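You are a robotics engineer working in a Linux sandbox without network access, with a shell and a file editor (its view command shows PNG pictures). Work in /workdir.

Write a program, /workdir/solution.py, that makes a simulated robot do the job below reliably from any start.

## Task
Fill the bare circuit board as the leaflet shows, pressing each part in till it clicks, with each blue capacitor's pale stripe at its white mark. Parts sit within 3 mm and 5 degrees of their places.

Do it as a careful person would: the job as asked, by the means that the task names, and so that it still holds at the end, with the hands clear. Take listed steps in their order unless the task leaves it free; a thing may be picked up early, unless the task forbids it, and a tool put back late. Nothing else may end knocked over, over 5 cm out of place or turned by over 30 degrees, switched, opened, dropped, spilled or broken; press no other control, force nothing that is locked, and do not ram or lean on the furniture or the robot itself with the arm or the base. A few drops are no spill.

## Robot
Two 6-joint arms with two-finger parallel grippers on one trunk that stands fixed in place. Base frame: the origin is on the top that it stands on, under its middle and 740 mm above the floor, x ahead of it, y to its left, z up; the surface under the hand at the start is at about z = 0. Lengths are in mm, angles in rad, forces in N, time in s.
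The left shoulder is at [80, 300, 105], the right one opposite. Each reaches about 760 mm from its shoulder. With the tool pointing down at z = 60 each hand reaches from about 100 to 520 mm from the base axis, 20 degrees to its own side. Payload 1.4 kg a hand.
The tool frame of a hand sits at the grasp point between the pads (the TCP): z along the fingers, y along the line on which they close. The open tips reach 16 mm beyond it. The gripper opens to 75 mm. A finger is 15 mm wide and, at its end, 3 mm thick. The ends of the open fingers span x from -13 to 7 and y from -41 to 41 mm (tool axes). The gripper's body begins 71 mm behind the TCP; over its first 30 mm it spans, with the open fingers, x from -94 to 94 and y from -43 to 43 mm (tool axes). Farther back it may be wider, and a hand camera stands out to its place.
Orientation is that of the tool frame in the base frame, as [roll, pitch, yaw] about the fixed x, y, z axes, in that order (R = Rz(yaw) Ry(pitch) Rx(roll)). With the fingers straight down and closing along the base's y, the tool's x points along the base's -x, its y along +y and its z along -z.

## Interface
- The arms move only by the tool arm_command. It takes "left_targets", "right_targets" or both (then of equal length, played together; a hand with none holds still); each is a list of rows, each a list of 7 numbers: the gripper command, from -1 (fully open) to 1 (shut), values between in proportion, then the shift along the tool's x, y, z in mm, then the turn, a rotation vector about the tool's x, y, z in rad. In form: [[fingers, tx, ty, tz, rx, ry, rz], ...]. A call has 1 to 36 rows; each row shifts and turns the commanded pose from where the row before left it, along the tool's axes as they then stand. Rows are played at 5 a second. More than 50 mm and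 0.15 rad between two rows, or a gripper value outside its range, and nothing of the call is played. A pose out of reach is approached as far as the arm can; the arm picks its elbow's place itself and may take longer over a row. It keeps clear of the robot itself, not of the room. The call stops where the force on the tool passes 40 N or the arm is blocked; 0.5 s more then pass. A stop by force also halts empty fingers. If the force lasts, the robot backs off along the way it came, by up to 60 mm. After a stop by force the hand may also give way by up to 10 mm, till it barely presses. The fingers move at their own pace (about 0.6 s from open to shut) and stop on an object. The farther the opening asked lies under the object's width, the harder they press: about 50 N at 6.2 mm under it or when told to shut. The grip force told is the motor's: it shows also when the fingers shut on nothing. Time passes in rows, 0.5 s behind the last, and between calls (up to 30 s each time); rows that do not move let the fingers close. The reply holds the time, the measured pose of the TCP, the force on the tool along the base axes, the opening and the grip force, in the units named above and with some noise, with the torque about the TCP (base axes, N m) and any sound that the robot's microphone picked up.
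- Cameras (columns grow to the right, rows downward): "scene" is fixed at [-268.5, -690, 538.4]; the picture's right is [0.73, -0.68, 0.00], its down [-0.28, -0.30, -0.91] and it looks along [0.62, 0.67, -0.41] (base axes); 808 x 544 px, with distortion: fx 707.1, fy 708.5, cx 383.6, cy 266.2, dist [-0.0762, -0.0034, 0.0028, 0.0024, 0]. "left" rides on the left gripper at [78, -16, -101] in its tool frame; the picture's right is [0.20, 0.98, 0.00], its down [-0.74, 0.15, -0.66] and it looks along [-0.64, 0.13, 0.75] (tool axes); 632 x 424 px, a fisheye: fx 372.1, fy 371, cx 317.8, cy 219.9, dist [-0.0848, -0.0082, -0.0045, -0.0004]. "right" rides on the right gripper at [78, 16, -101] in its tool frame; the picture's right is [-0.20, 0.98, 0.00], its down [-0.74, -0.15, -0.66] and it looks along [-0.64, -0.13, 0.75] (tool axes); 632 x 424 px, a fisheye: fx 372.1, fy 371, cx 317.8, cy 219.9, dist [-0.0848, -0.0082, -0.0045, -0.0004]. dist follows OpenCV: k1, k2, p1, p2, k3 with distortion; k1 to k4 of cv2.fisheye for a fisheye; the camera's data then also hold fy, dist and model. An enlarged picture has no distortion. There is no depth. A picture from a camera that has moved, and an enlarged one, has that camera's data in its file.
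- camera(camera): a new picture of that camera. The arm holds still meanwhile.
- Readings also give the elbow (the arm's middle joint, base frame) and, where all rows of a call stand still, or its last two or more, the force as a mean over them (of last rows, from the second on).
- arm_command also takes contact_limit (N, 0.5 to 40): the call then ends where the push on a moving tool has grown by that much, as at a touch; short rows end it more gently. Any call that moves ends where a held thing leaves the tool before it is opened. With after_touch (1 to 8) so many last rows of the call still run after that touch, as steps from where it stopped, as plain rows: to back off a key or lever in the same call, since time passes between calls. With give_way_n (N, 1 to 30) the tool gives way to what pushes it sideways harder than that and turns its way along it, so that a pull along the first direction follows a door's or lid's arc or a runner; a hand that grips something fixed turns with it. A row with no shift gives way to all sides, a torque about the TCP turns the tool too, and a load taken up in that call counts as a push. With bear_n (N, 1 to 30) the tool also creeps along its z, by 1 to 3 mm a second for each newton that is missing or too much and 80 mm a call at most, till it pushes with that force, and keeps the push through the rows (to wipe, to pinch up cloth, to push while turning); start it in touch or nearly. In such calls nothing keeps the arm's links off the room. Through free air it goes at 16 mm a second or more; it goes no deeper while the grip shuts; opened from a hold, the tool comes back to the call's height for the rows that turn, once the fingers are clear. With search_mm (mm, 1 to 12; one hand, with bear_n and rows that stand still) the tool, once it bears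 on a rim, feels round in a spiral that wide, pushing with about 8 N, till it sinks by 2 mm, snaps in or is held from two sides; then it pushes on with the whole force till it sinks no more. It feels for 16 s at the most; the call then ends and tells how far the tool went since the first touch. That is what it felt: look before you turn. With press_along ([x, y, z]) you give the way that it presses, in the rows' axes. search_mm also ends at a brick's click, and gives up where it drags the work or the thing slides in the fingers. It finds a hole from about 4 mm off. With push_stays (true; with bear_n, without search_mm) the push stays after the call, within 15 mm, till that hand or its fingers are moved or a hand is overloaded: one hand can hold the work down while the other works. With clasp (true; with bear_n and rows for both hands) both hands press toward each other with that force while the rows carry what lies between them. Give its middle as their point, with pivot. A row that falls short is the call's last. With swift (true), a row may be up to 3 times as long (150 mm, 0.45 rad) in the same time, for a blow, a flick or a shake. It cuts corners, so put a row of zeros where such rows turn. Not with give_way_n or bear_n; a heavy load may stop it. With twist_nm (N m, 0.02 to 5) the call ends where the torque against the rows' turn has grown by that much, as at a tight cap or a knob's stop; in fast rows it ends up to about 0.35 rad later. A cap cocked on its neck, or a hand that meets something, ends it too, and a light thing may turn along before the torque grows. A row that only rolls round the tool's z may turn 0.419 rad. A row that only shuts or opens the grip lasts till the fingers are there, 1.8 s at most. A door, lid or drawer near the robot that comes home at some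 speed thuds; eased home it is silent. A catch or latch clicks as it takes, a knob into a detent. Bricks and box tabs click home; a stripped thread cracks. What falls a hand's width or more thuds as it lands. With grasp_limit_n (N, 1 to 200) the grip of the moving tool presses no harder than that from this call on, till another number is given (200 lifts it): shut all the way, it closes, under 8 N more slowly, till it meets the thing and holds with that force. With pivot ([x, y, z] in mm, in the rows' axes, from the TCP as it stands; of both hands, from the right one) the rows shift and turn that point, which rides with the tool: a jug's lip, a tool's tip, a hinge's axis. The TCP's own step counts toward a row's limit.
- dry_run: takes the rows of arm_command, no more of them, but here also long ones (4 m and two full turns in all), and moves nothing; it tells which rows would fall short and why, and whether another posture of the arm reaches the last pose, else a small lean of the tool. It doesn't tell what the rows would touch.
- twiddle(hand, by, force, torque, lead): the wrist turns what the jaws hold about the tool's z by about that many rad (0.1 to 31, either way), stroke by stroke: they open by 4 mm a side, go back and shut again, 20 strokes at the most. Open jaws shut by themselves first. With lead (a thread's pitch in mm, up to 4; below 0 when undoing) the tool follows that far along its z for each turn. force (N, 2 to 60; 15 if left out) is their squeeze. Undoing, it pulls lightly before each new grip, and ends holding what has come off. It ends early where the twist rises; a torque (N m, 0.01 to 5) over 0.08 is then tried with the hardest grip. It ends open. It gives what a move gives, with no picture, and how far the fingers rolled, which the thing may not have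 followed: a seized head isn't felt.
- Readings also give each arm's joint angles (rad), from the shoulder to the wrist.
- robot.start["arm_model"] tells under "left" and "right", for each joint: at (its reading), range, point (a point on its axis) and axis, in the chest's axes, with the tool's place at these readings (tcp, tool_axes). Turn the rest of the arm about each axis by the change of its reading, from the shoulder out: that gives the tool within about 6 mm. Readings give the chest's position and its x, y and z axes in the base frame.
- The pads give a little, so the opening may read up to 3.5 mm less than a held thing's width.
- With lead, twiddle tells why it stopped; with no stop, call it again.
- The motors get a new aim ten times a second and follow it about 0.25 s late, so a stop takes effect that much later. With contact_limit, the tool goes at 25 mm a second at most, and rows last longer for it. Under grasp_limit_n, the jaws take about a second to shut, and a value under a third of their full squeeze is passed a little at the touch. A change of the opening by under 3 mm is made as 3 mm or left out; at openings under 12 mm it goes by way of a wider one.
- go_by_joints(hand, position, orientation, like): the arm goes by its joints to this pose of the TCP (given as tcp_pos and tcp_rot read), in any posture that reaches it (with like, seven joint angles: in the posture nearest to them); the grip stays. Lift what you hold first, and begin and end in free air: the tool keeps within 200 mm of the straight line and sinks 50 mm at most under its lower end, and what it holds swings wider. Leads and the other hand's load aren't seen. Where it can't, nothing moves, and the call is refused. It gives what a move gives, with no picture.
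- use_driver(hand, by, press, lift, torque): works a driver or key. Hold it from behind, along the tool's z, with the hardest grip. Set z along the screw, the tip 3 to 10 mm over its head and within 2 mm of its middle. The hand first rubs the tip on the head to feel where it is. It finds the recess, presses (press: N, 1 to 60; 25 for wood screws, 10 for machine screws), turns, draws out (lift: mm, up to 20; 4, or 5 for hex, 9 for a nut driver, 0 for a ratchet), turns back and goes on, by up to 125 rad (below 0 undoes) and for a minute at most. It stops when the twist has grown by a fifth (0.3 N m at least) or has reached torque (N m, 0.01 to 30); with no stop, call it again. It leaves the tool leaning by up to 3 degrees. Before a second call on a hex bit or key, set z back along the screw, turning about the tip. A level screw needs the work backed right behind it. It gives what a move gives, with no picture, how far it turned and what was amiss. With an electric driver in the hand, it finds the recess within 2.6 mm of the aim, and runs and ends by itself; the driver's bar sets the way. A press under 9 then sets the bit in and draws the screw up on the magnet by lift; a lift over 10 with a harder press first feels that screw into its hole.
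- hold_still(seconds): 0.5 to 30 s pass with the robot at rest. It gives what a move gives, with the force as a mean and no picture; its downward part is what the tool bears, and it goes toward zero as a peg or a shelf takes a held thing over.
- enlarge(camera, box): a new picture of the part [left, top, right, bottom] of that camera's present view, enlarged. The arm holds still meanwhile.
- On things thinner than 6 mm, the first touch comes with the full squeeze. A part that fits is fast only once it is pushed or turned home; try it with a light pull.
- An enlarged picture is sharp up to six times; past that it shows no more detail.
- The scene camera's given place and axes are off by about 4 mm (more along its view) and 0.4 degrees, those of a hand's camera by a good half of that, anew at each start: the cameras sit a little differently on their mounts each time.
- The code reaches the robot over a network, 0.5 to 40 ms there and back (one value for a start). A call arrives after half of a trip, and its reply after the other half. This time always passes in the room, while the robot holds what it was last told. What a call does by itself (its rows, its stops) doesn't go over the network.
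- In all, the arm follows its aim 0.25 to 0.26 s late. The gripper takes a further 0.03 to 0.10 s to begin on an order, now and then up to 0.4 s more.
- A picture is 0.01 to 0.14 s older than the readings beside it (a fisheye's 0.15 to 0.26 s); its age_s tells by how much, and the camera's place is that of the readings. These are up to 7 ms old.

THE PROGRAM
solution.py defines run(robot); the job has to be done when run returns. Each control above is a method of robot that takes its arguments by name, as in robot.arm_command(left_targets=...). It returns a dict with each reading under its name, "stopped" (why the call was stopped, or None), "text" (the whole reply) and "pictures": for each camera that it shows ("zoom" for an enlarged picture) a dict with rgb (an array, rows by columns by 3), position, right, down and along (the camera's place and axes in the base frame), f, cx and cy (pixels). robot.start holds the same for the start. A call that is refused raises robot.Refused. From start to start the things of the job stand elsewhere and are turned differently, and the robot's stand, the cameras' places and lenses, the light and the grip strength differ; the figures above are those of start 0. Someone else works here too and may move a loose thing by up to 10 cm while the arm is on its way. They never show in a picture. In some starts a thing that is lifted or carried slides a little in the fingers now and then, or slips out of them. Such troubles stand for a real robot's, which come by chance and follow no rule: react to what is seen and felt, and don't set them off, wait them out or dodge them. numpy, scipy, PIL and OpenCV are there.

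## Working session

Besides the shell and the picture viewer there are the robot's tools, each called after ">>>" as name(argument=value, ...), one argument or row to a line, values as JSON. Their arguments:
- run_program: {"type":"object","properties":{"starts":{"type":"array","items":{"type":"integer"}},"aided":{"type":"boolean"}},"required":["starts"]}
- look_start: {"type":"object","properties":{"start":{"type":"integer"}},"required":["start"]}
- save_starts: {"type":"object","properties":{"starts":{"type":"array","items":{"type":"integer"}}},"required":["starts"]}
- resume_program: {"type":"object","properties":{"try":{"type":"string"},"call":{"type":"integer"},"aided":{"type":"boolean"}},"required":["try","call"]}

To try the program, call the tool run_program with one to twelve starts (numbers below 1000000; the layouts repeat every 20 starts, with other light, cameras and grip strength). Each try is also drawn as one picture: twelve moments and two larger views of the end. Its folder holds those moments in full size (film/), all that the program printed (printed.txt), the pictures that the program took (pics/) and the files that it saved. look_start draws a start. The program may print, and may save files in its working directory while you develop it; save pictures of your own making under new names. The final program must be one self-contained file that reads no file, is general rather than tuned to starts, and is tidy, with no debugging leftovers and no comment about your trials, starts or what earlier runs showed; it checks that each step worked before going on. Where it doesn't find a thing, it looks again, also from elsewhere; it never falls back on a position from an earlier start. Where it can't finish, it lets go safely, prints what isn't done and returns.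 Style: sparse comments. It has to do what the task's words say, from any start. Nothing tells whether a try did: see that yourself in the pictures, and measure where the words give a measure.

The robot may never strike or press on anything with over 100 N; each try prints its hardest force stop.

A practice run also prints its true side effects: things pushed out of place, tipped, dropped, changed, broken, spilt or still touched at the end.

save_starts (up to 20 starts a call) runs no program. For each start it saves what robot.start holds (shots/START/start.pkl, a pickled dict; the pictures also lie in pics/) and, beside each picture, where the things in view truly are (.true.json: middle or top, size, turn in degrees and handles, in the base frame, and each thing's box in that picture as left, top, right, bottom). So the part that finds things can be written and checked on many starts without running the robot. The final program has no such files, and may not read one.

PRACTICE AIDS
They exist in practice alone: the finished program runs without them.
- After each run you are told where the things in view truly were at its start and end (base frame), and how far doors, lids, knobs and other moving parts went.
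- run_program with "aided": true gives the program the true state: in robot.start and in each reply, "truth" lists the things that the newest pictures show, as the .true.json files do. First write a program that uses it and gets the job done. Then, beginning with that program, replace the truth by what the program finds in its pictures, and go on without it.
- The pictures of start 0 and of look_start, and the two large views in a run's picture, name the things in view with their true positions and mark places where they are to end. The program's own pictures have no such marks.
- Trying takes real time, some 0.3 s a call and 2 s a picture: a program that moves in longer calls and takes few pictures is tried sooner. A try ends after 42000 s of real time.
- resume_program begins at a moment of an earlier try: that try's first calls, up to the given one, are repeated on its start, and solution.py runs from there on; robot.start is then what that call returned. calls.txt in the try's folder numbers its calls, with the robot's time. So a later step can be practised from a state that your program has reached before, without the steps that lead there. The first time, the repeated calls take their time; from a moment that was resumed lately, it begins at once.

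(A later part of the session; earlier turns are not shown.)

View /workdir/m0.png

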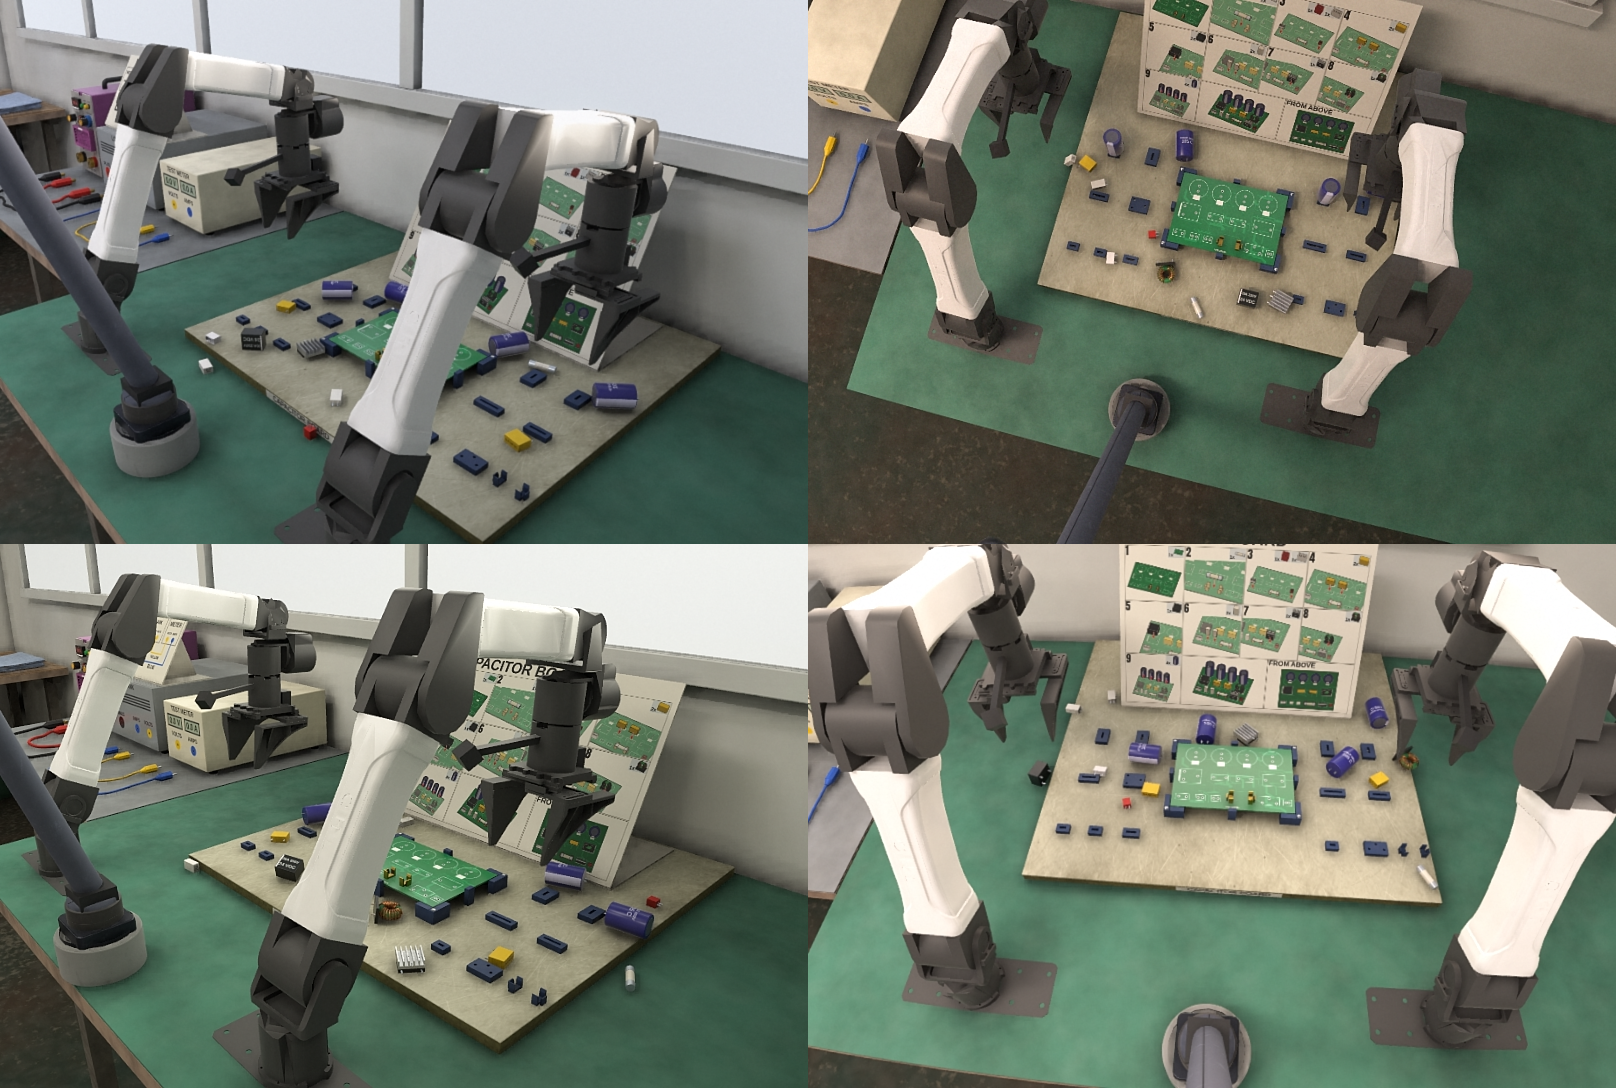

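View /workdir/m8.png

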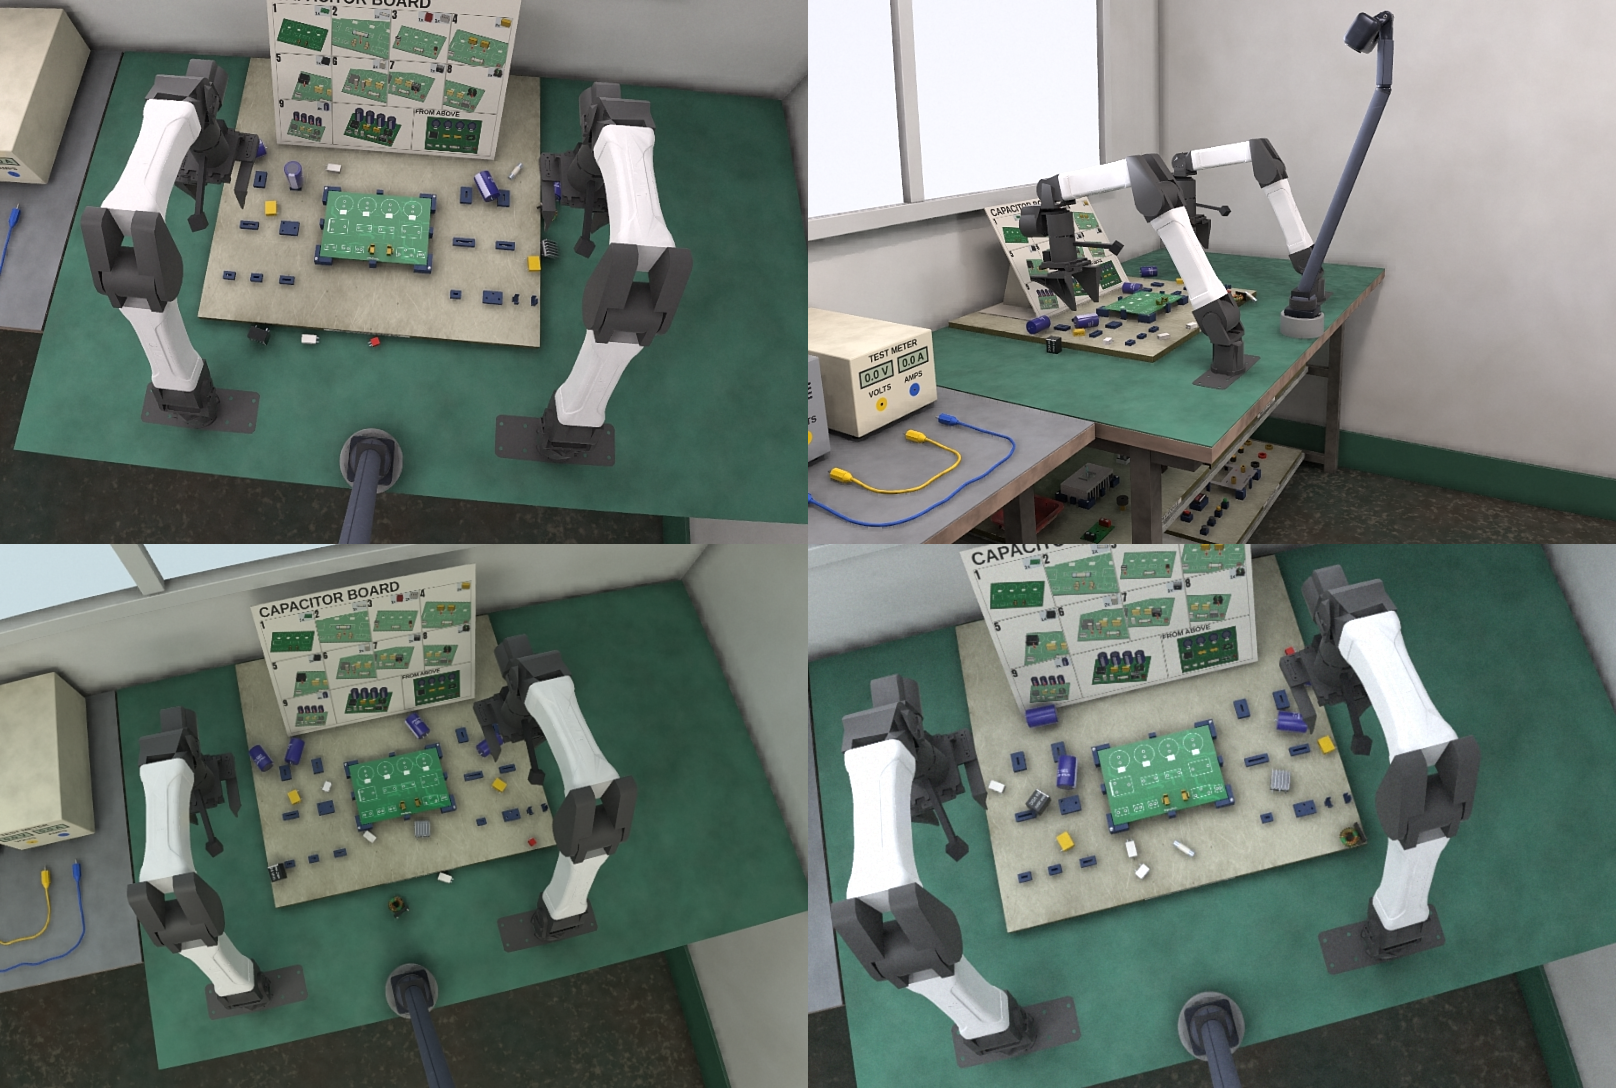

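>>> look_start(
  start=8,
)

```text
time_s: 0.0
left_tcp_pos: [395.6, 296.6, 116.6]
left_tcp_rot: [-3.138, -0.021, -3.142]
left_contact_force: [0.6, -0.2, 0.0]
left_ft_torque: [0.0, -0.01, -0.01]
left_width: 75.1
left_finger_force: 0.1
left_joint angles: [0.007, 0.44, 0.0, 1.325, 1.398, 1.567, 0.007]
left_elbow: [191.9, 299.0, 343.9]
right_tcp_pos: [395.9, -296.5, 121.4]
right_tcp_rot: [3.138, -0.03, 3.14]
right_contact_force: [-0.2, 0.0, -0.2]
right_ft_torque: [0.01, -0.01, 0.03]
right_width: 75.1
right_finger_force: 0.0
right_joint angles: [0.007, 0.454, 0.0, 1.286, 1.431, 1.567, 0.009]
right_elbow: [196.0, -299.2, 342.0]
chest position: [-0.1, 0.0, 105.1]
chest axes: [[1.0, 0.0, 0.0], [0.0, 1.0, 0.0], [0.0, 0.0, 1.0]]
pictures: runs/002_start8/pics/000_scene.png, runs/002_start8/pics/000_right.png, runs/002_start8/pics/000_left.png
```

```bash
cd /workdir; cat > solution.py <<'E'
import numpy as np, cv2
def run(robot):
    k=0
    boxes=[[280,0,520,160],[280,5,400,85],[400,5,520,85],[275,50,395,130],[390,55,510,135],[275,95,395,175],[390,95,510,175],[305,180,445,275],[210,150,330,230],[210,210,330,290],[440,150,560,230],[440,230,560,310],[240,300,400,400]]
    for b in boxes:
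        r=robot.enlarge(camera='scene',box=b)
        p=r['pictures']['zoom']
        print(b,p['rgb'].shape,{a:v for a,v in p.items() if a!='rgb'}, r['time_s'])
    print(r['text'])
    print(dir(robot))
E
```

```text
(no output)
```

>>> run_program(
  starts=[8],
  aided=true,
)

```text
start 8: the program crashed; ended at 0 s after 1 calls; force stops 0; side effects: none; picture: runs/003_start8/film.png
truly, at the start (base frame, mm): cartridge fuse middle [546.0, -221.0, 20.0], turned -33.0 degrees; red header middle [198.0, 16.0, 5.0], turned 26.0 degrees; film capacitor middle [429.0, 227.0, 21.0], turned -171.0 degrees; film capacitor middle [362.0, -254.0, 21.0], turned 6.0 degrees; power relay middle [193.0, 215.0, 14.0], turned 78.0 degrees; cement resistor middle [193.0, 126.0, 5.0], turned 1.0 degrees; cement resistor middle [522.0, 125.0, 20.0], turned -4.0 degrees; finned rectifier middle [395.0, -286.0, 14.0], turned 10.0 degrees; ring choke middle [472.0, -285.0, 17.0], turned -47.0 degrees; electrolytic capacitor middle [543.0, 281.0, 31.0], turned 28.0 degrees; electrolytic capacitor middle [488.0, 190.0, 45.0], turned -90.0 degrees; electrolytic capacitor middle [502.0, -168.0, 30.0], turned -63.0 degrees; electrolytic capacitor middle [528.0, -299.0, 15.0], turned -102.0 degrees; bare board middle [403.0, 30.0, 38.0], turned -90.0 degrees; board kit pallet middle [493.0, 30.0, 20.0], turned -90.0 degrees; leaflet middle [664.0, 30.0, 148.0], turned -90.0 degrees
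truly, at the end (base frame, mm): cartridge fuse middle [546.0, -221.0, 20.0], turned -33.0 degrees; red header middle [198.0, 16.0, 5.0], turned 26.0 degrees; film capacitor middle [429.0, 227.0, 21.0], turned -171.0 degrees; film capacitor middle [362.0, -254.0, 21.0], turned 6.0 degrees; power relay middle [193.0, 215.0, 14.0], turned 78.0 degrees; cement resistor middle [193.0, 126.0, 5.0], turned 1.0 degrees; cement resistor middle [522.0, 125.0, 20.0], turned -4.0 degrees; finned rectifier middle [395.0, -286.0, 14.0], turned 10.0 degrees; ring choke middle [472.0, -285.0, 17.0], turned -47.0 degrees; electrolytic capacitor middle [543.0, 281.0, 31.0], turned 28.0 degrees; electrolytic capacitor middle [488.0, 190.0, 45.0], turned -90.0 degrees; electrolytic capacitor middle [502.0, -168.0, 30.0], turned -63.0 degrees; electrolytic capacitor middle [528.0, -299.0, 15.0], turned -102.0 degrees; bare board middle [403.0, 30.0, 38.0], turned -90.0 degrees; board kit pallet middle [493.0, 30.0, 20.0], turned -90.0 degrees; leaflet middle [664.0, 30.0, 148.0], turned -90.0 degrees
Traceback (most recent call last):
  File "solution.py", line 8, in run
    print(b,p['rgb'].shape,{a:v for a,v in p.items() if a!='rgb'}, r['time_s'])
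                                                                   ~^^^^^^^^^^
KeyError: 'time_s'
```

```bash
cd /workdir; sed -i "s/, r\['time_s'\])/, list(r))/" solution.py; ls runs/003_start8 runs/003_start8/*
```

```text
runs/003_start8/calls.txt
runs/003_start8/film.png
runs/003_start8/printed.txt
runs/003_start8/solution.py

runs/003_start8:
calls.txt
film
film.png
pics
printed.txt
solution.py

runs/003_start8/film:
00_0s.png
01_0s.png
02_0s.png
03_0s.png
04_0s.png
05_0s.png
06_0s.png
07_0s.png
08_0s.png
09_0s.png
10_0s.png
11_0s.png

runs/003_start8/pics:
000_left.json
000_left.png
000_right.json
000_right.png
000_scene.json
000_scene.png
001_zoom.json
001_zoom.png
```

>>> run_program(
  starts=[8],
  aided=true,
)

```text
start 8: the program ran to its end; ended at 0 s after 13 calls; force stops 0; side effects: none; picture: runs/004_start8/film.png
truly, at the start (base frame, mm): cartridge fuse middle [546.0, -221.0, 20.0], turned -33.0 degrees; red header middle [198.0, 16.0, 5.0], turned 26.0 degrees; film capacitor middle [429.0, 227.0, 21.0], turned -171.0 degrees; film capacitor middle [362.0, -254.0, 21.0], turned 6.0 degrees; power relay middle [193.0, 215.0, 14.0], turned 78.0 degrees; cement resistor middle [193.0, 126.0, 5.0], turned 1.0 degrees; cement resistor middle [522.0, 125.0, 20.0], turned -4.0 degrees; finned rectifier middle [395.0, -286.0, 14.0], turned 10.0 degrees; ring choke middle [472.0, -285.0, 17.0], turned -47.0 degrees; electrolytic capacitor middle [543.0, 281.0, 31.0], turned 28.0 degrees; electrolytic capacitor middle [488.0, 190.0, 45.0], turned -90.0 degrees; electrolytic capacitor middle [502.0, -168.0, 30.0], turned -63.0 degrees; electrolytic capacitor middle [528.0, -299.0, 15.0], turned -102.0 degrees; bare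 board middle [403.0, 30.0, 38.0], turned -90.0 degrees; board kit pallet middle [493.0, 30.0, 20.0], turned -90.0 degrees; leaflet middle [664.0, 30.0, 148.0], turned -90.0 degrees
truly, at the end (base frame, mm): cartridge fuse middle [546.0, -221.0, 20.0], turned -33.0 degrees; red header middle [198.0, 16.0, 5.0], turned 26.0 degrees; film capacitor middle [429.0, 227.0, 21.0], turned -171.0 degrees; film capacitor middle [362.0, -254.0, 21.0], turned 6.0 degrees; power relay middle [193.0, 215.0, 14.0], turned 78.0 degrees; cement resistor middle [193.0, 126.0, 5.0], turned 1.0 degrees; cement resistor middle [522.0, 125.0, 20.0], turned -4.0 degrees; finned rectifier middle [395.0, -286.0, 14.0], turned 10.0 degrees; ring choke middle [472.0, -285.0, 17.0], turned -47.0 degrees; electrolytic capacitor middle [543.0, 281.0, 31.0], turned 28.0 degrees; electrolytic capacitor middle [488.0, 190.0, 45.0], turned -90.0 degrees; electrolytic capacitor middle [502.0, -168.0, 30.0], turned -63.0 degrees; electrolytic capacitor middle [528.0, -299.0, 15.0], turned -102.0 degrees; bare board middle [403.0, 30.0, 38.0], turned -90.0 degrees; board kit pallet middle [493.0, 30.0, 20.0], turned -90.0 degrees; leaflet middle [664.0, 30.0, 148.0], turned -90.0 degrees
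0.0279, -0.9427]), 'f': 3534.7, 'cx': 453.9, 'cy': 494.7, 'age_s': 0.099} ['stopped', 'text', '5.73 times; it has an f, cx and cy of its own', 'truth', 'pictures']
[210, 150, 330, 230] (545, 808, 3) {'position': array([ -38.2,  -29.1, 1051.8]), 'right': array([ 0.0836, -0.9965,  0.    ]), 'down': array([-0.9394, -0.0789, -0.3337]), 'along': array([ 0.3325,  0.0279, -0.9427]), 'f': 4086.4, 'cx': 1163.6, 'cy': 781.0, 'age_s': 0.109} ['stopped', 'text', '6.62 times; it has an f, cx and cy of its own', 'truth', 'pictures']
[210, 210, 330, 290] (545, 808, 3) {'position': array([ -38.2,  -29.1, 1051.8]), 'right': array([ 0.0836, -0.9965,  0.    ]), 'down': array([-0.9394, -0.0789, -0.3337]), 'along': array([ 0.3325,  0.0279, -0.9427]), 'f': 4101.4, 'cx': 1164.3, 'cy': 381.6, 'age_s': 0.119} ['stopped', 'text', '6.64 times; it has an f, cx and cy of its own', 'truth', 'pictures']
[440, 150, 560, 230] (545, 808, 3) {'position': array([ -38.2,  -29.1, 1051.8]), 'right': array([ 0.0836, -0.9965,  0.    ]), 'down': array([-0.9394, -0.0789, -0.3337]), 'along': array([ 0.3325,  0.0279, -0.9427]), 'f': 4110.5, 'cx': -375.8, 'cy': 783.2, 'age_s': 0.062} ['stopped', 'text', '6.66 times; it has an f, cx and cy of its own', 'truth', 'pictures']
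[440, 230, 560, 310] (545, 808, 3) {'position': array([ -38.2,  -29.1, 1051.8]), 'right': array([ 0.0836, -0.9965,  0.    ]), 'down': array([-0.9394, -0.0789, -0.3337]), 'along': array([ 0.3325,  0.0279, -0.9427]), 'f': 4128.8, 'cx': -377.4, 'cy': 247.9, 'age_s': 0.072} ['stopped', 'text', '6.69 times; it has an f, cx and cy of its own', 'truth', 'pictures']
[240, 300, 400, 400] (545, 808, 3) {'position': array([ -38.2,  -29.1, 1051.8]), 'right': array([ 0.0836, -0.9965,  0.    ]), 'down': array([-0.9394, -0.0789, -0.3337]), 'along': array([ 0.3325,  0.0279, -0.9427]), 'f': 3094.3, 'cx': 725.7, 'cy': -149.0, 'age_s': 0.102} ['stopped', 'text', '5.01 times; it has an f, cx and cy of its own', 'truth', 'pictures']
5.01 times; it has an f, cx and cy of its own
['Refused', '__class__', '__copy__', '__deepcopy__', '__delattr__', '__dict__', '__dir__', '__doc__', '__eq__', '__firstlineno__', '__format__', '__ge__', '__getattr__', '__getattribute__', '__getstate__', '__gt__', '__hash__', '__init__', '__init_subclass__', '__le__', '__lt__', '__module__', '__ne__', '__new__', '__reduce__', '__reduce_ex__', '__repr__', '__setattr__', '__sizeof__', '__static_attributes__', '__str__', '__subclasshook__', '__weakref__', '_answer', '_n', 'start']
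```

View /workdir/runs/004_start8/pics/001_zoom.png

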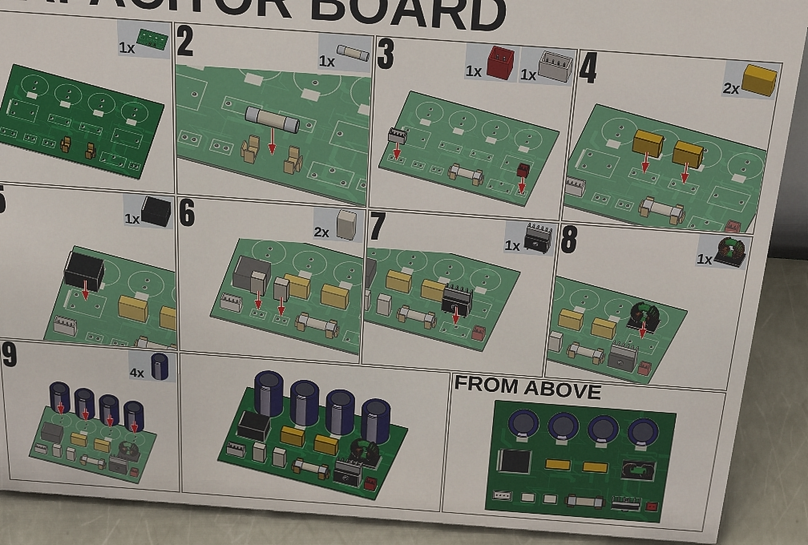

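```bash
cd /workdir; cat > mont.py <<'E'
import cv2,numpy as np,sys
out=sys.argv[1]; cols=int(sys.argv[2]); fs=sys.argv[3:]
ims=[cv2.imread(f) for f in fs]
h=max(i.shape[0] for i in ims); w=max(i.shape[1] for i in ims)
rows=(len(ims)+cols-1)//cols
M=np.zeros((rows*h,cols*w,3),np.uint8)
for k,i in enumerate(ims):
    r,c=divmod(k,cols); M[r*h:r*h+i.shape[0],c*w:c*w+i.shape[1]]=i
    cv2.putText(M,fs[k].split('/')[-1][:-4],(c*w+3,r*h+14),0,0.45,(0,255,255),1)
cv2.imwrite(out,M)
E
P=runs/004_start8/pics; python3 mont.py a.png 2 $P/00[2-7]_zoom.png;  python3 mont.py b.png 2 $P/00[89]_zoom.png $P/01[0-3]_zoom.png
```

```text
(no output)
```

View /workdir/a.png

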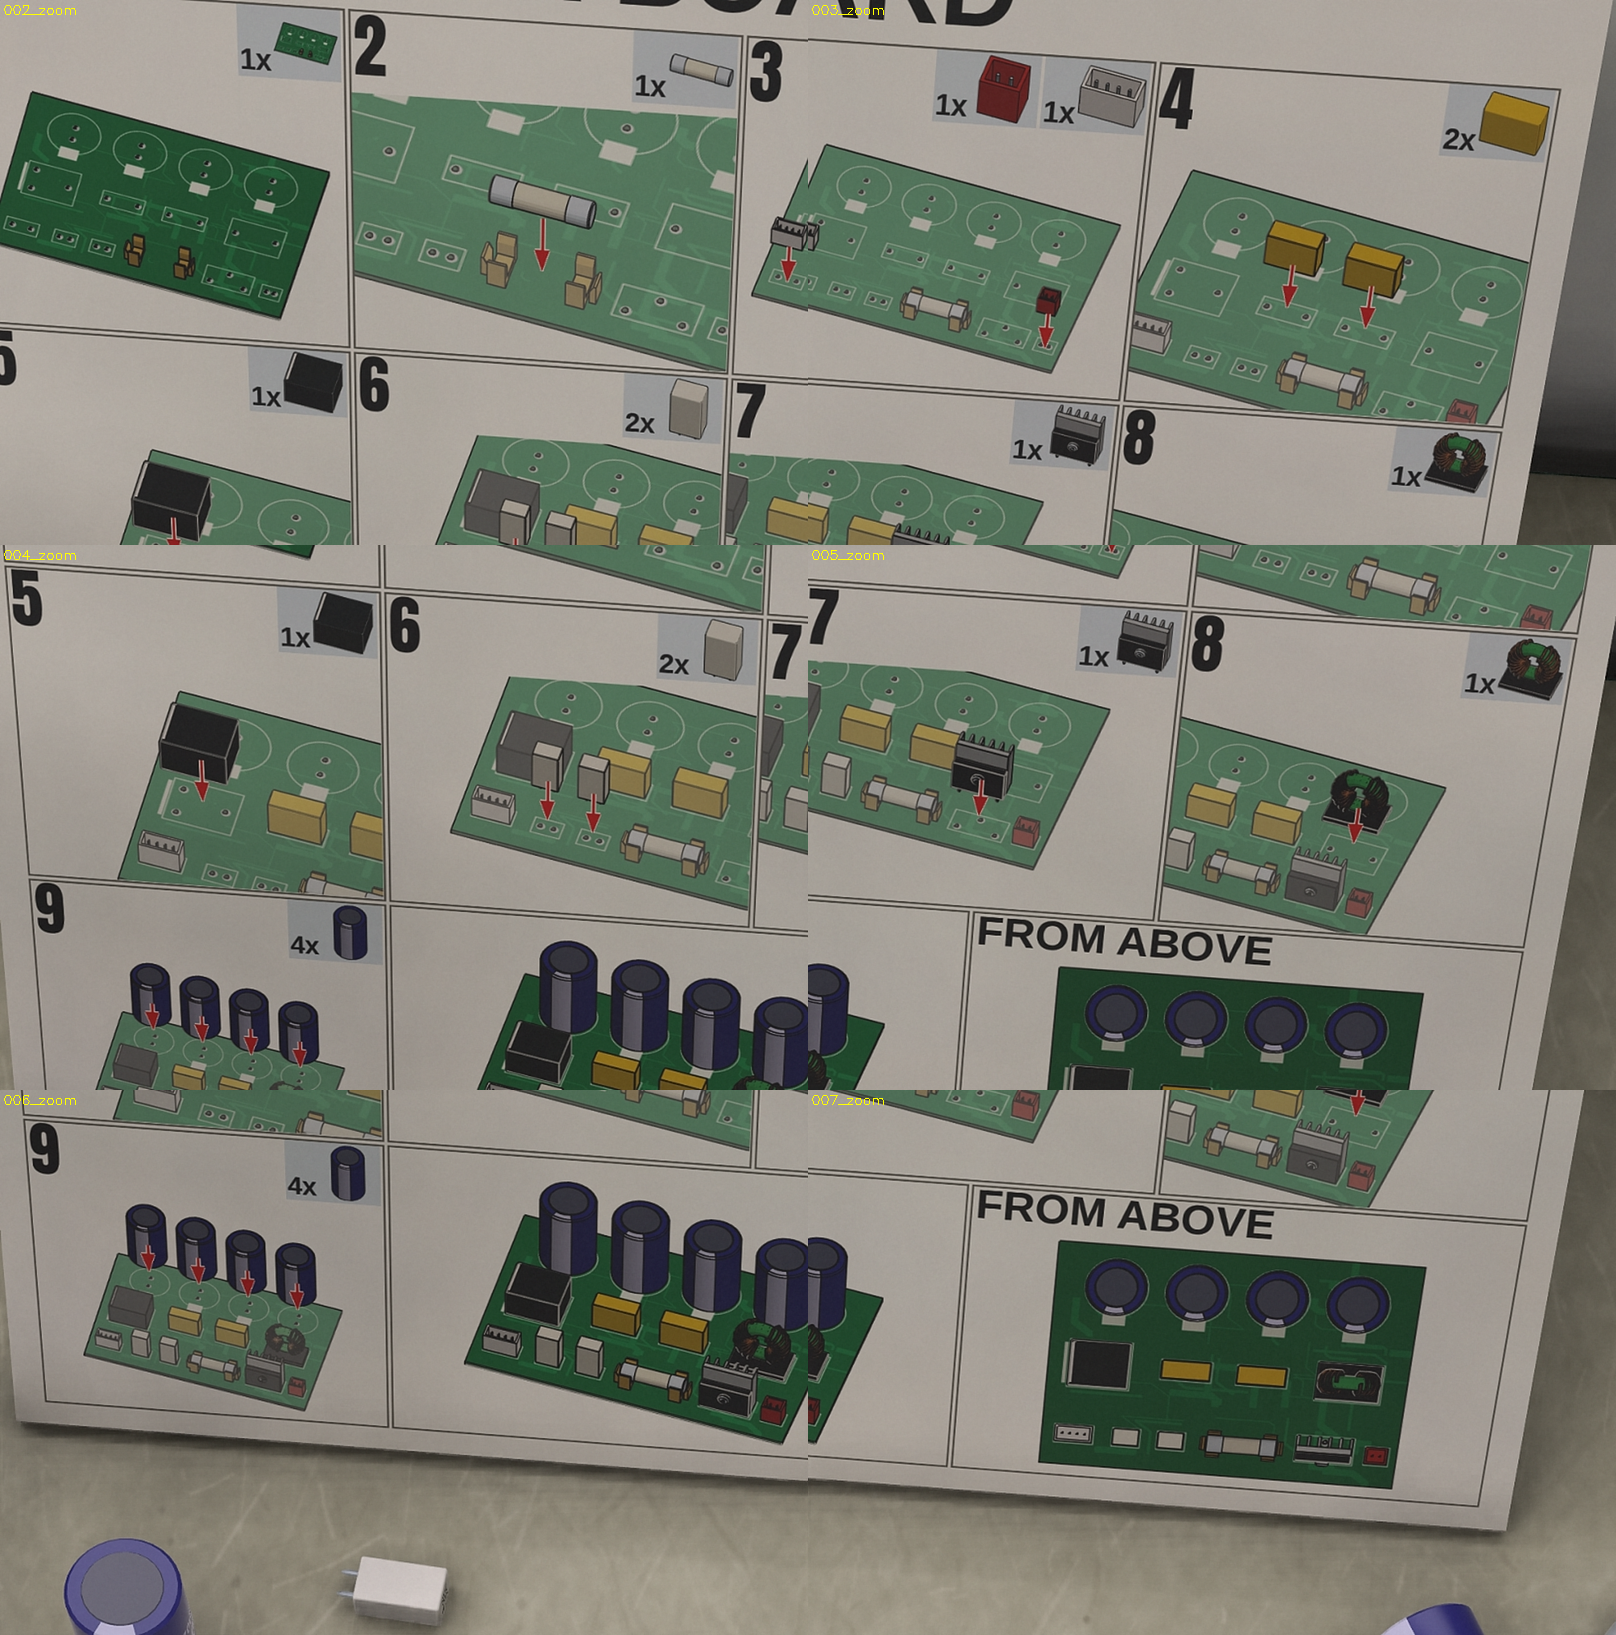

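View /workdir/b.png

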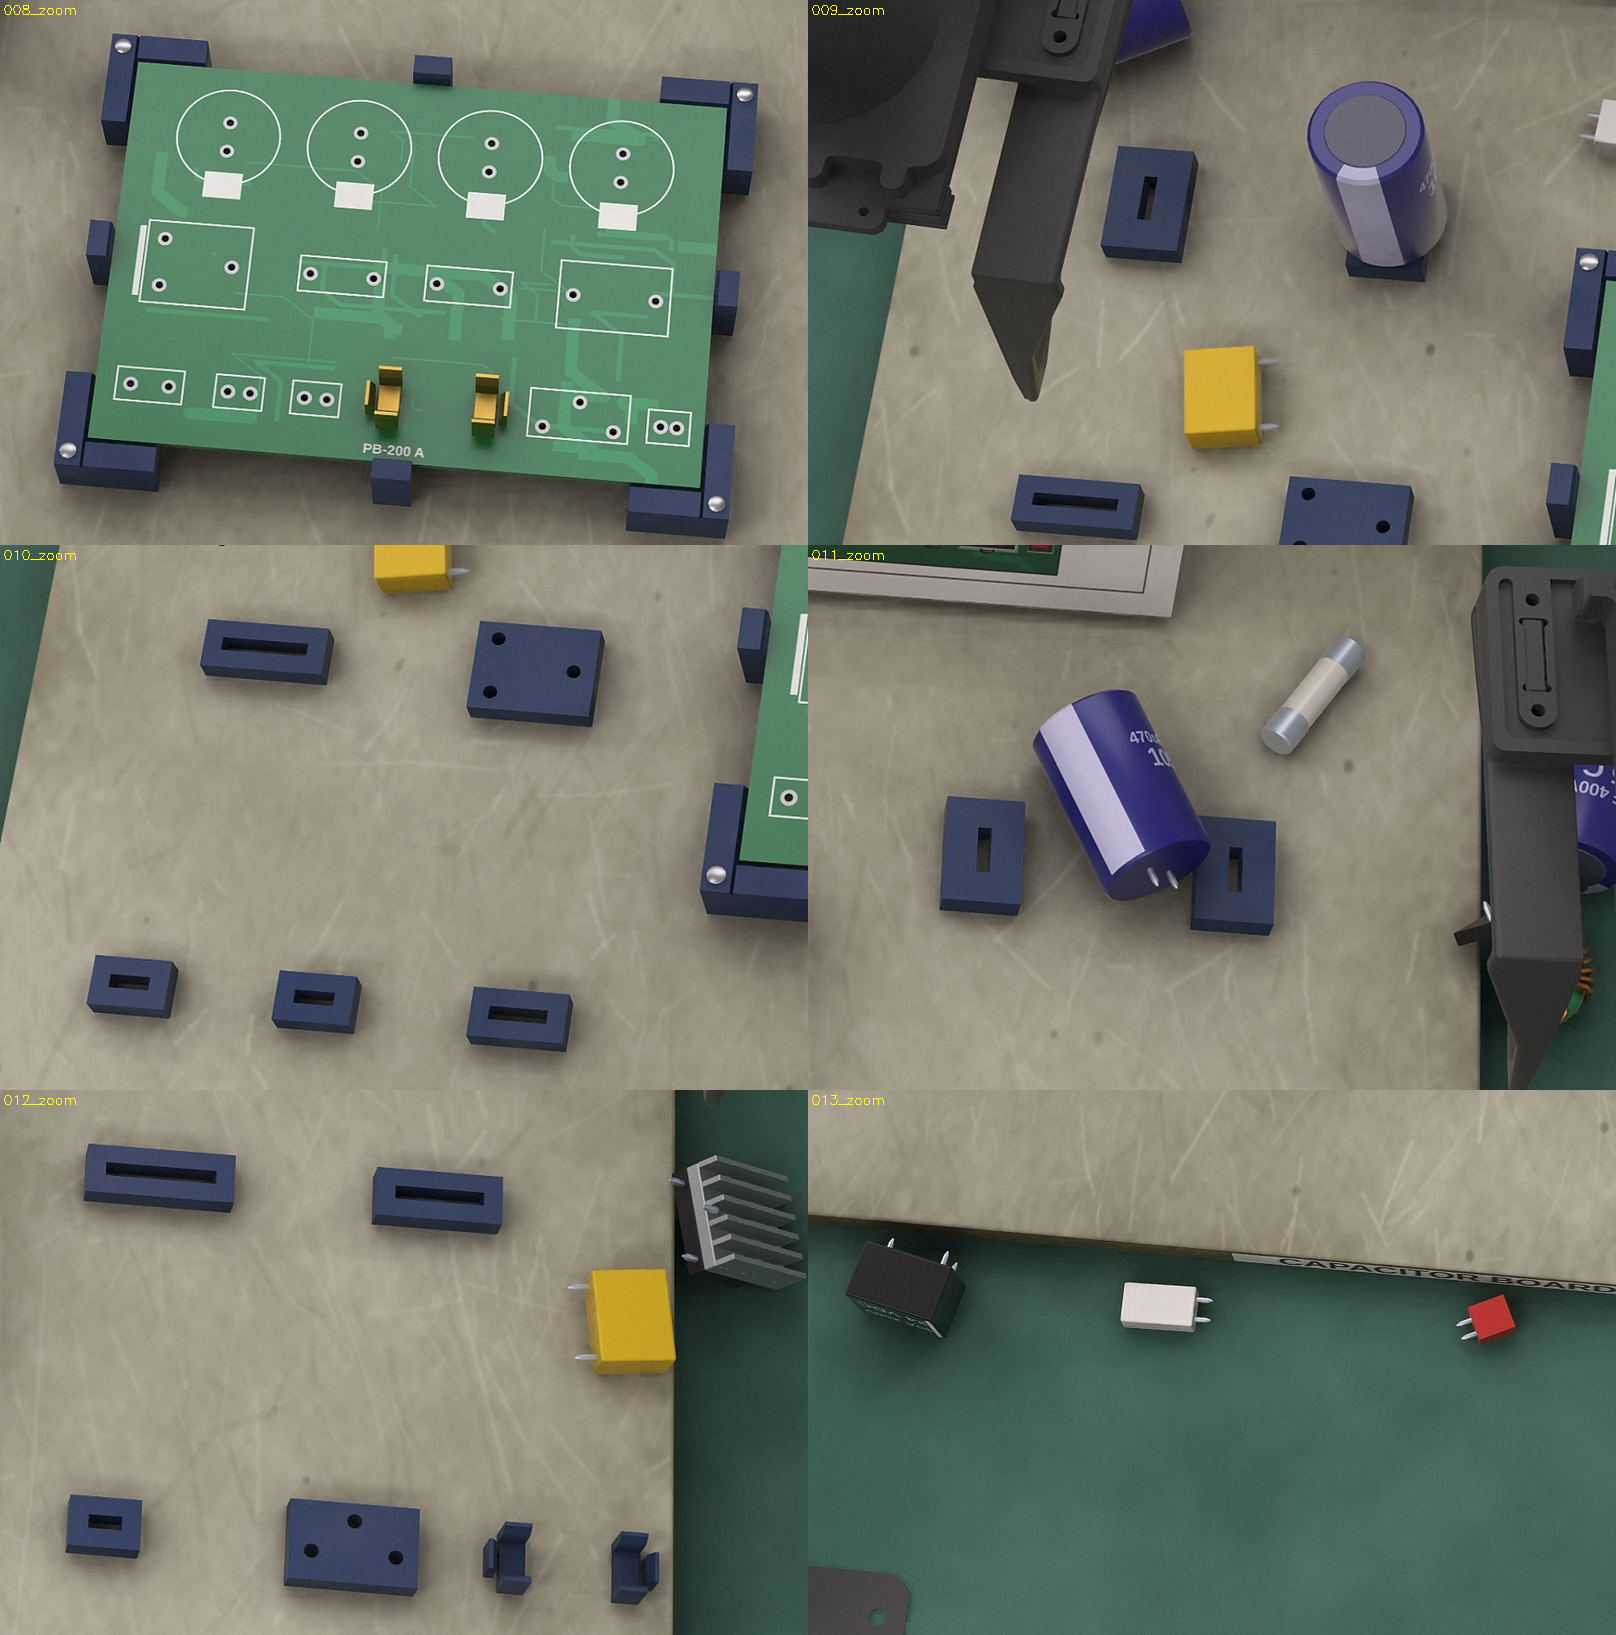

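```bash
cd /workdir
cat > solution.py <<'E'
import numpy as np, cv2, pickle
from scipy.spatial.transform import Rotation as Rot
def pose(r,h):
    T=np.eye(4); T[:3,:3]=Rot.from_euler('xyz',r[h+'_tcp_rot']).as_matrix(); T[:3,3]=r[h+'_tcp_pos']; return T
def mk(p,yaw=0,pitch=0,roll=0):
    T=np.eye(4); T[:3,3]=p
    T[:3,:3]=Rot.from_euler('ZYX',[yaw,pitch,roll],degrees=True).as_matrix()@np.diag([-1,1,-1.]); return T
def rows(A,B,g,step=25,rs=0.12):
    d=np.linalg.inv(A)@B; rv=Rot.from_matrix(d[:3,:3]).as_rotvec()
    n=int(max(1,np.ceil(np.linalg.norm(d[:3,3])/step),np.ceil(np.linalg.norm(rv)/rs)))
    out=[]; R=np.eye(3)
    for i in range(n):
        out.append([g,*(R.T@d[:3,3]/n),*(rv/n)]); R=R@Rot.from_rotvec(rv/n).as_matrix()
    return [[float(v) for v in o] for o in out]
def run(robot):
    log=[]
    r=robot.start; h='right'
    cmd=pose(r,h)
    def go(T,g=-1,**k):
        nonlocal cmd,r
        r=robot.arm_command(**{h+'_targets':rows(cmd,T,g)},**k); cmd=T.copy()
        P=pose(r,h); e=Rot.from_matrix(P[:3,:3]@T[:3,:3].T).as_rotvec()
        print(r['time_s'],'cmd',T[:3,3].round(1),'err',(P[:3,3]-T[:3,3]).round(1),np.degrees(e).round(2),'F',r[h+'_contact_force'],r['stopped'],list(r.get('pictures',{})))
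    go(mk([400,-100,150])); print(r['text'])
    go(mk([400,-100,150])); go(mk([400,-100,150]))
    for ax in range(3):
        for sg in (1,-1):
            for i in range(6):
                T=cmd.copy(); T[ax,3]+=sg*1.0; go(T)
    r2=robot.camera(camera='right'); print(r2['text'],list(r2))
    r2=robot.hold_still(seconds=1); print(r2['text'],list(r2))
    print(robot.dry_run(right_targets=[[-1,0,0,0,0,0.9,0]])['text'])
    print(robot.dry_run(right_targets=[[-1,0,0,0,0,-0.9,0]])['text'])
    print(robot.go_by_joints(hand='right',position=[400,0,120],orientation=[np.pi,0,np.pi])['text'])
    robot.camera(camera='right')
    robot.enlarge(camera='right',box=[210,100,420,240])
    robot.enlarge(camera='scene',box=[300,150,450,260])
E
```

```text
(no output)
```

>>> run_program(
  starts=[8],
)

```text
start 8: the program crashed; ended at 31 s after 44 calls; force stops 0; side effects: none; picture: runs/005_start8/film.png
truly, at the start (base frame, mm): cartridge fuse middle [546.0, -221.0, 20.0], turned -33.0 degrees; red header middle [198.0, 16.0, 5.0], turned 26.0 degrees; film capacitor middle [429.0, 227.0, 21.0], turned -171.0 degrees; film capacitor middle [362.0, -254.0, 21.0], turned 6.0 degrees; power relay middle [193.0, 215.0, 14.0], turned 78.0 degrees; cement resistor middle [193.0, 126.0, 5.0], turned 1.0 degrees; cement resistor middle [522.0, 125.0, 20.0], turned -4.0 degrees; finned rectifier middle [395.0, -286.0, 14.0], turned 10.0 degrees; ring choke middle [472.0, -285.0, 17.0], turned -47.0 degrees; electrolytic capacitor middle [543.0, 281.0, 31.0], turned 28.0 degrees; electrolytic capacitor middle [488.0, 190.0, 45.0], turned -90.0 degrees; electrolytic capacitor middle [502.0, -168.0, 30.0], turned -63.0 degrees; electrolytic capacitor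 middle [528.0, -299.0, 15.0], turned -102.0 degrees; bare board middle [403.0, 30.0, 38.0], turned -90.0 degrees; board kit pallet middle [493.0, 30.0, 20.0], turned -90.0 degrees; leaflet middle [664.0, 30.0, 148.0], turned -90.0 degrees
truly, at the end (base frame, mm): cartridge fuse middle [546.0, -221.0, 20.0], turned -33.0 degrees; red header middle [198.0, 16.0, 5.0], turned 26.0 degrees; film capacitor middle [429.0, 227.0, 21.0], turned -171.0 degrees; film capacitor middle [362.0, -254.0, 21.0], turned 6.0 degrees; power relay middle [193.0, 215.0, 14.0], turned 78.0 degrees; cement resistor middle [193.0, 126.0, 5.0], turned 1.0 degrees; cement resistor middle [522.0, 125.0, 20.0], turned -4.0 degrees; finned rectifier middle [395.0, -286.0, 14.0], turned 10.0 degrees; ring choke middle [472.0, -285.0, 17.0], turned -47.0 degrees; electrolytic capacitor middle [543.0, 281.0, 31.0], turned 28.0 degrees; electrolytic capacitor middle [488.0, 190.0, 45.0], turned -90.0 degrees; electrolytic capacitor middle [502.0, -168.0, 30.0], turned -63.0 degrees; electrolytic capacitor middle [528.0, -299.0, 15.0], turned -102.0 degrees; bare board middle [403.0, 30.0, 38.0], turned -90.0 degrees; board kit pallet middle [493.0, 30.0, 20.0], turned -90.0 degrees; leaflet middle [664.0, 30.0, 148.0], turned -90.0 degrees
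3.] err [ -3.5 -60.4 -15.2] [ 0.38  0.4  -0.09] F [0.8, 0.2, 1.0] None []
27.6 cmd [ 400. -100.  152.] err [ -3.6 -60.3 -15.6] [ 0.38  0.4  -0.09] F [0.6, 0.4, 1.3] None []
28.3 cmd [ 400. -100.  151.] err [ -3.3 -60.7 -15.8] [ 0.38  0.4  -0.09] F [1.0, 0.7, 0.5] None []
29.0 cmd [ 400. -100.  150.] err [ -3.4 -60.7 -14.7] [ 0.38  0.4  -0.09] F [1.8, 0.2, 0.8] None []
taken ['stopped', 'text', 'taken', 'pictures']
time_s: 30.5
left_tcp_pos: [395.6, 296.4, 116.6]
left_tcp_rot: [-3.138, -0.021, -3.142]
left_contact_force: [-0.2, -0.1, 0.1]
left_mean force: [0.01, 0.13, -0.01]
left_ft_torque: [0.0, 0.0, -0.01]
left_width: 75.1
left_finger_force: 0.0
left_joint angles: [0.007, 0.44, 0.0, 1.325, 1.398, 1.567, 0.007]
left_elbow: [191.9, 299.0, 343.9]
right_tcp_pos: [396.6, -160.7, 135.3]
right_tcp_rot: [3.135, -0.007, 3.14]
right_contact_force: [1.6, 1.7, 0.2]
right_mean force: [1.24, 0.54, 0.42]
right_ft_torque: [0.01, 0.01, 0.0]
right_width: 75.1
right_finger_force: 0.1
right_joint angles: [0.347, 0.552, 0.0, 1.079, 1.517, 1.562, 0.349]
right_elbow: [209.0, -245.9, 330.0]
chest position: [-0.1, 0.0, 105.1]
chest axes: [[1.0, 0.0, 0.0], [0.0, 1.0, 0.0], [0.0, 0.0, 1.0]] ['stopped', 'text', 'time_s', 'left_tcp_pos', 'left_tcp_rot', 'left_contact_force', 'left_mean force', 'left_ft_torque', 'left_width', 'left_finger_force', 'left_joint angles', 'left_elbow', 'right_tcp_pos', 'right_tcp_rot', 'right_contact_force', 'right_mean force', 'right_ft_torque', 'right_width', 'right_finger_force', 'right_joint angles', 'right_elbow', 'chest position', 'chest axes', 'pictures']
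right hand would fall short: row 1 (row 1: joint 4 at its end (1 is at the shoulder); short by 1.0 mm and 0.873 rad; no clear posture reaches the last pose from here)
every row is in reach
Traceback (most recent call last):
  File "solution.py", line 34, in run
    print(robot.go_by_joints(hand='right',position=[400,0,120],orientation=[np.pi,0,np.pi])['text'])
          ~~~~~~~~~~~~~~~~~~^^^^^^^^^^^^^^^^^^^^^^^^^^^^^^^^^^^^^^^^^^^^^^^^^^^^^^^^^^^^^^^
Refused: it found no way there; nothing moved
```

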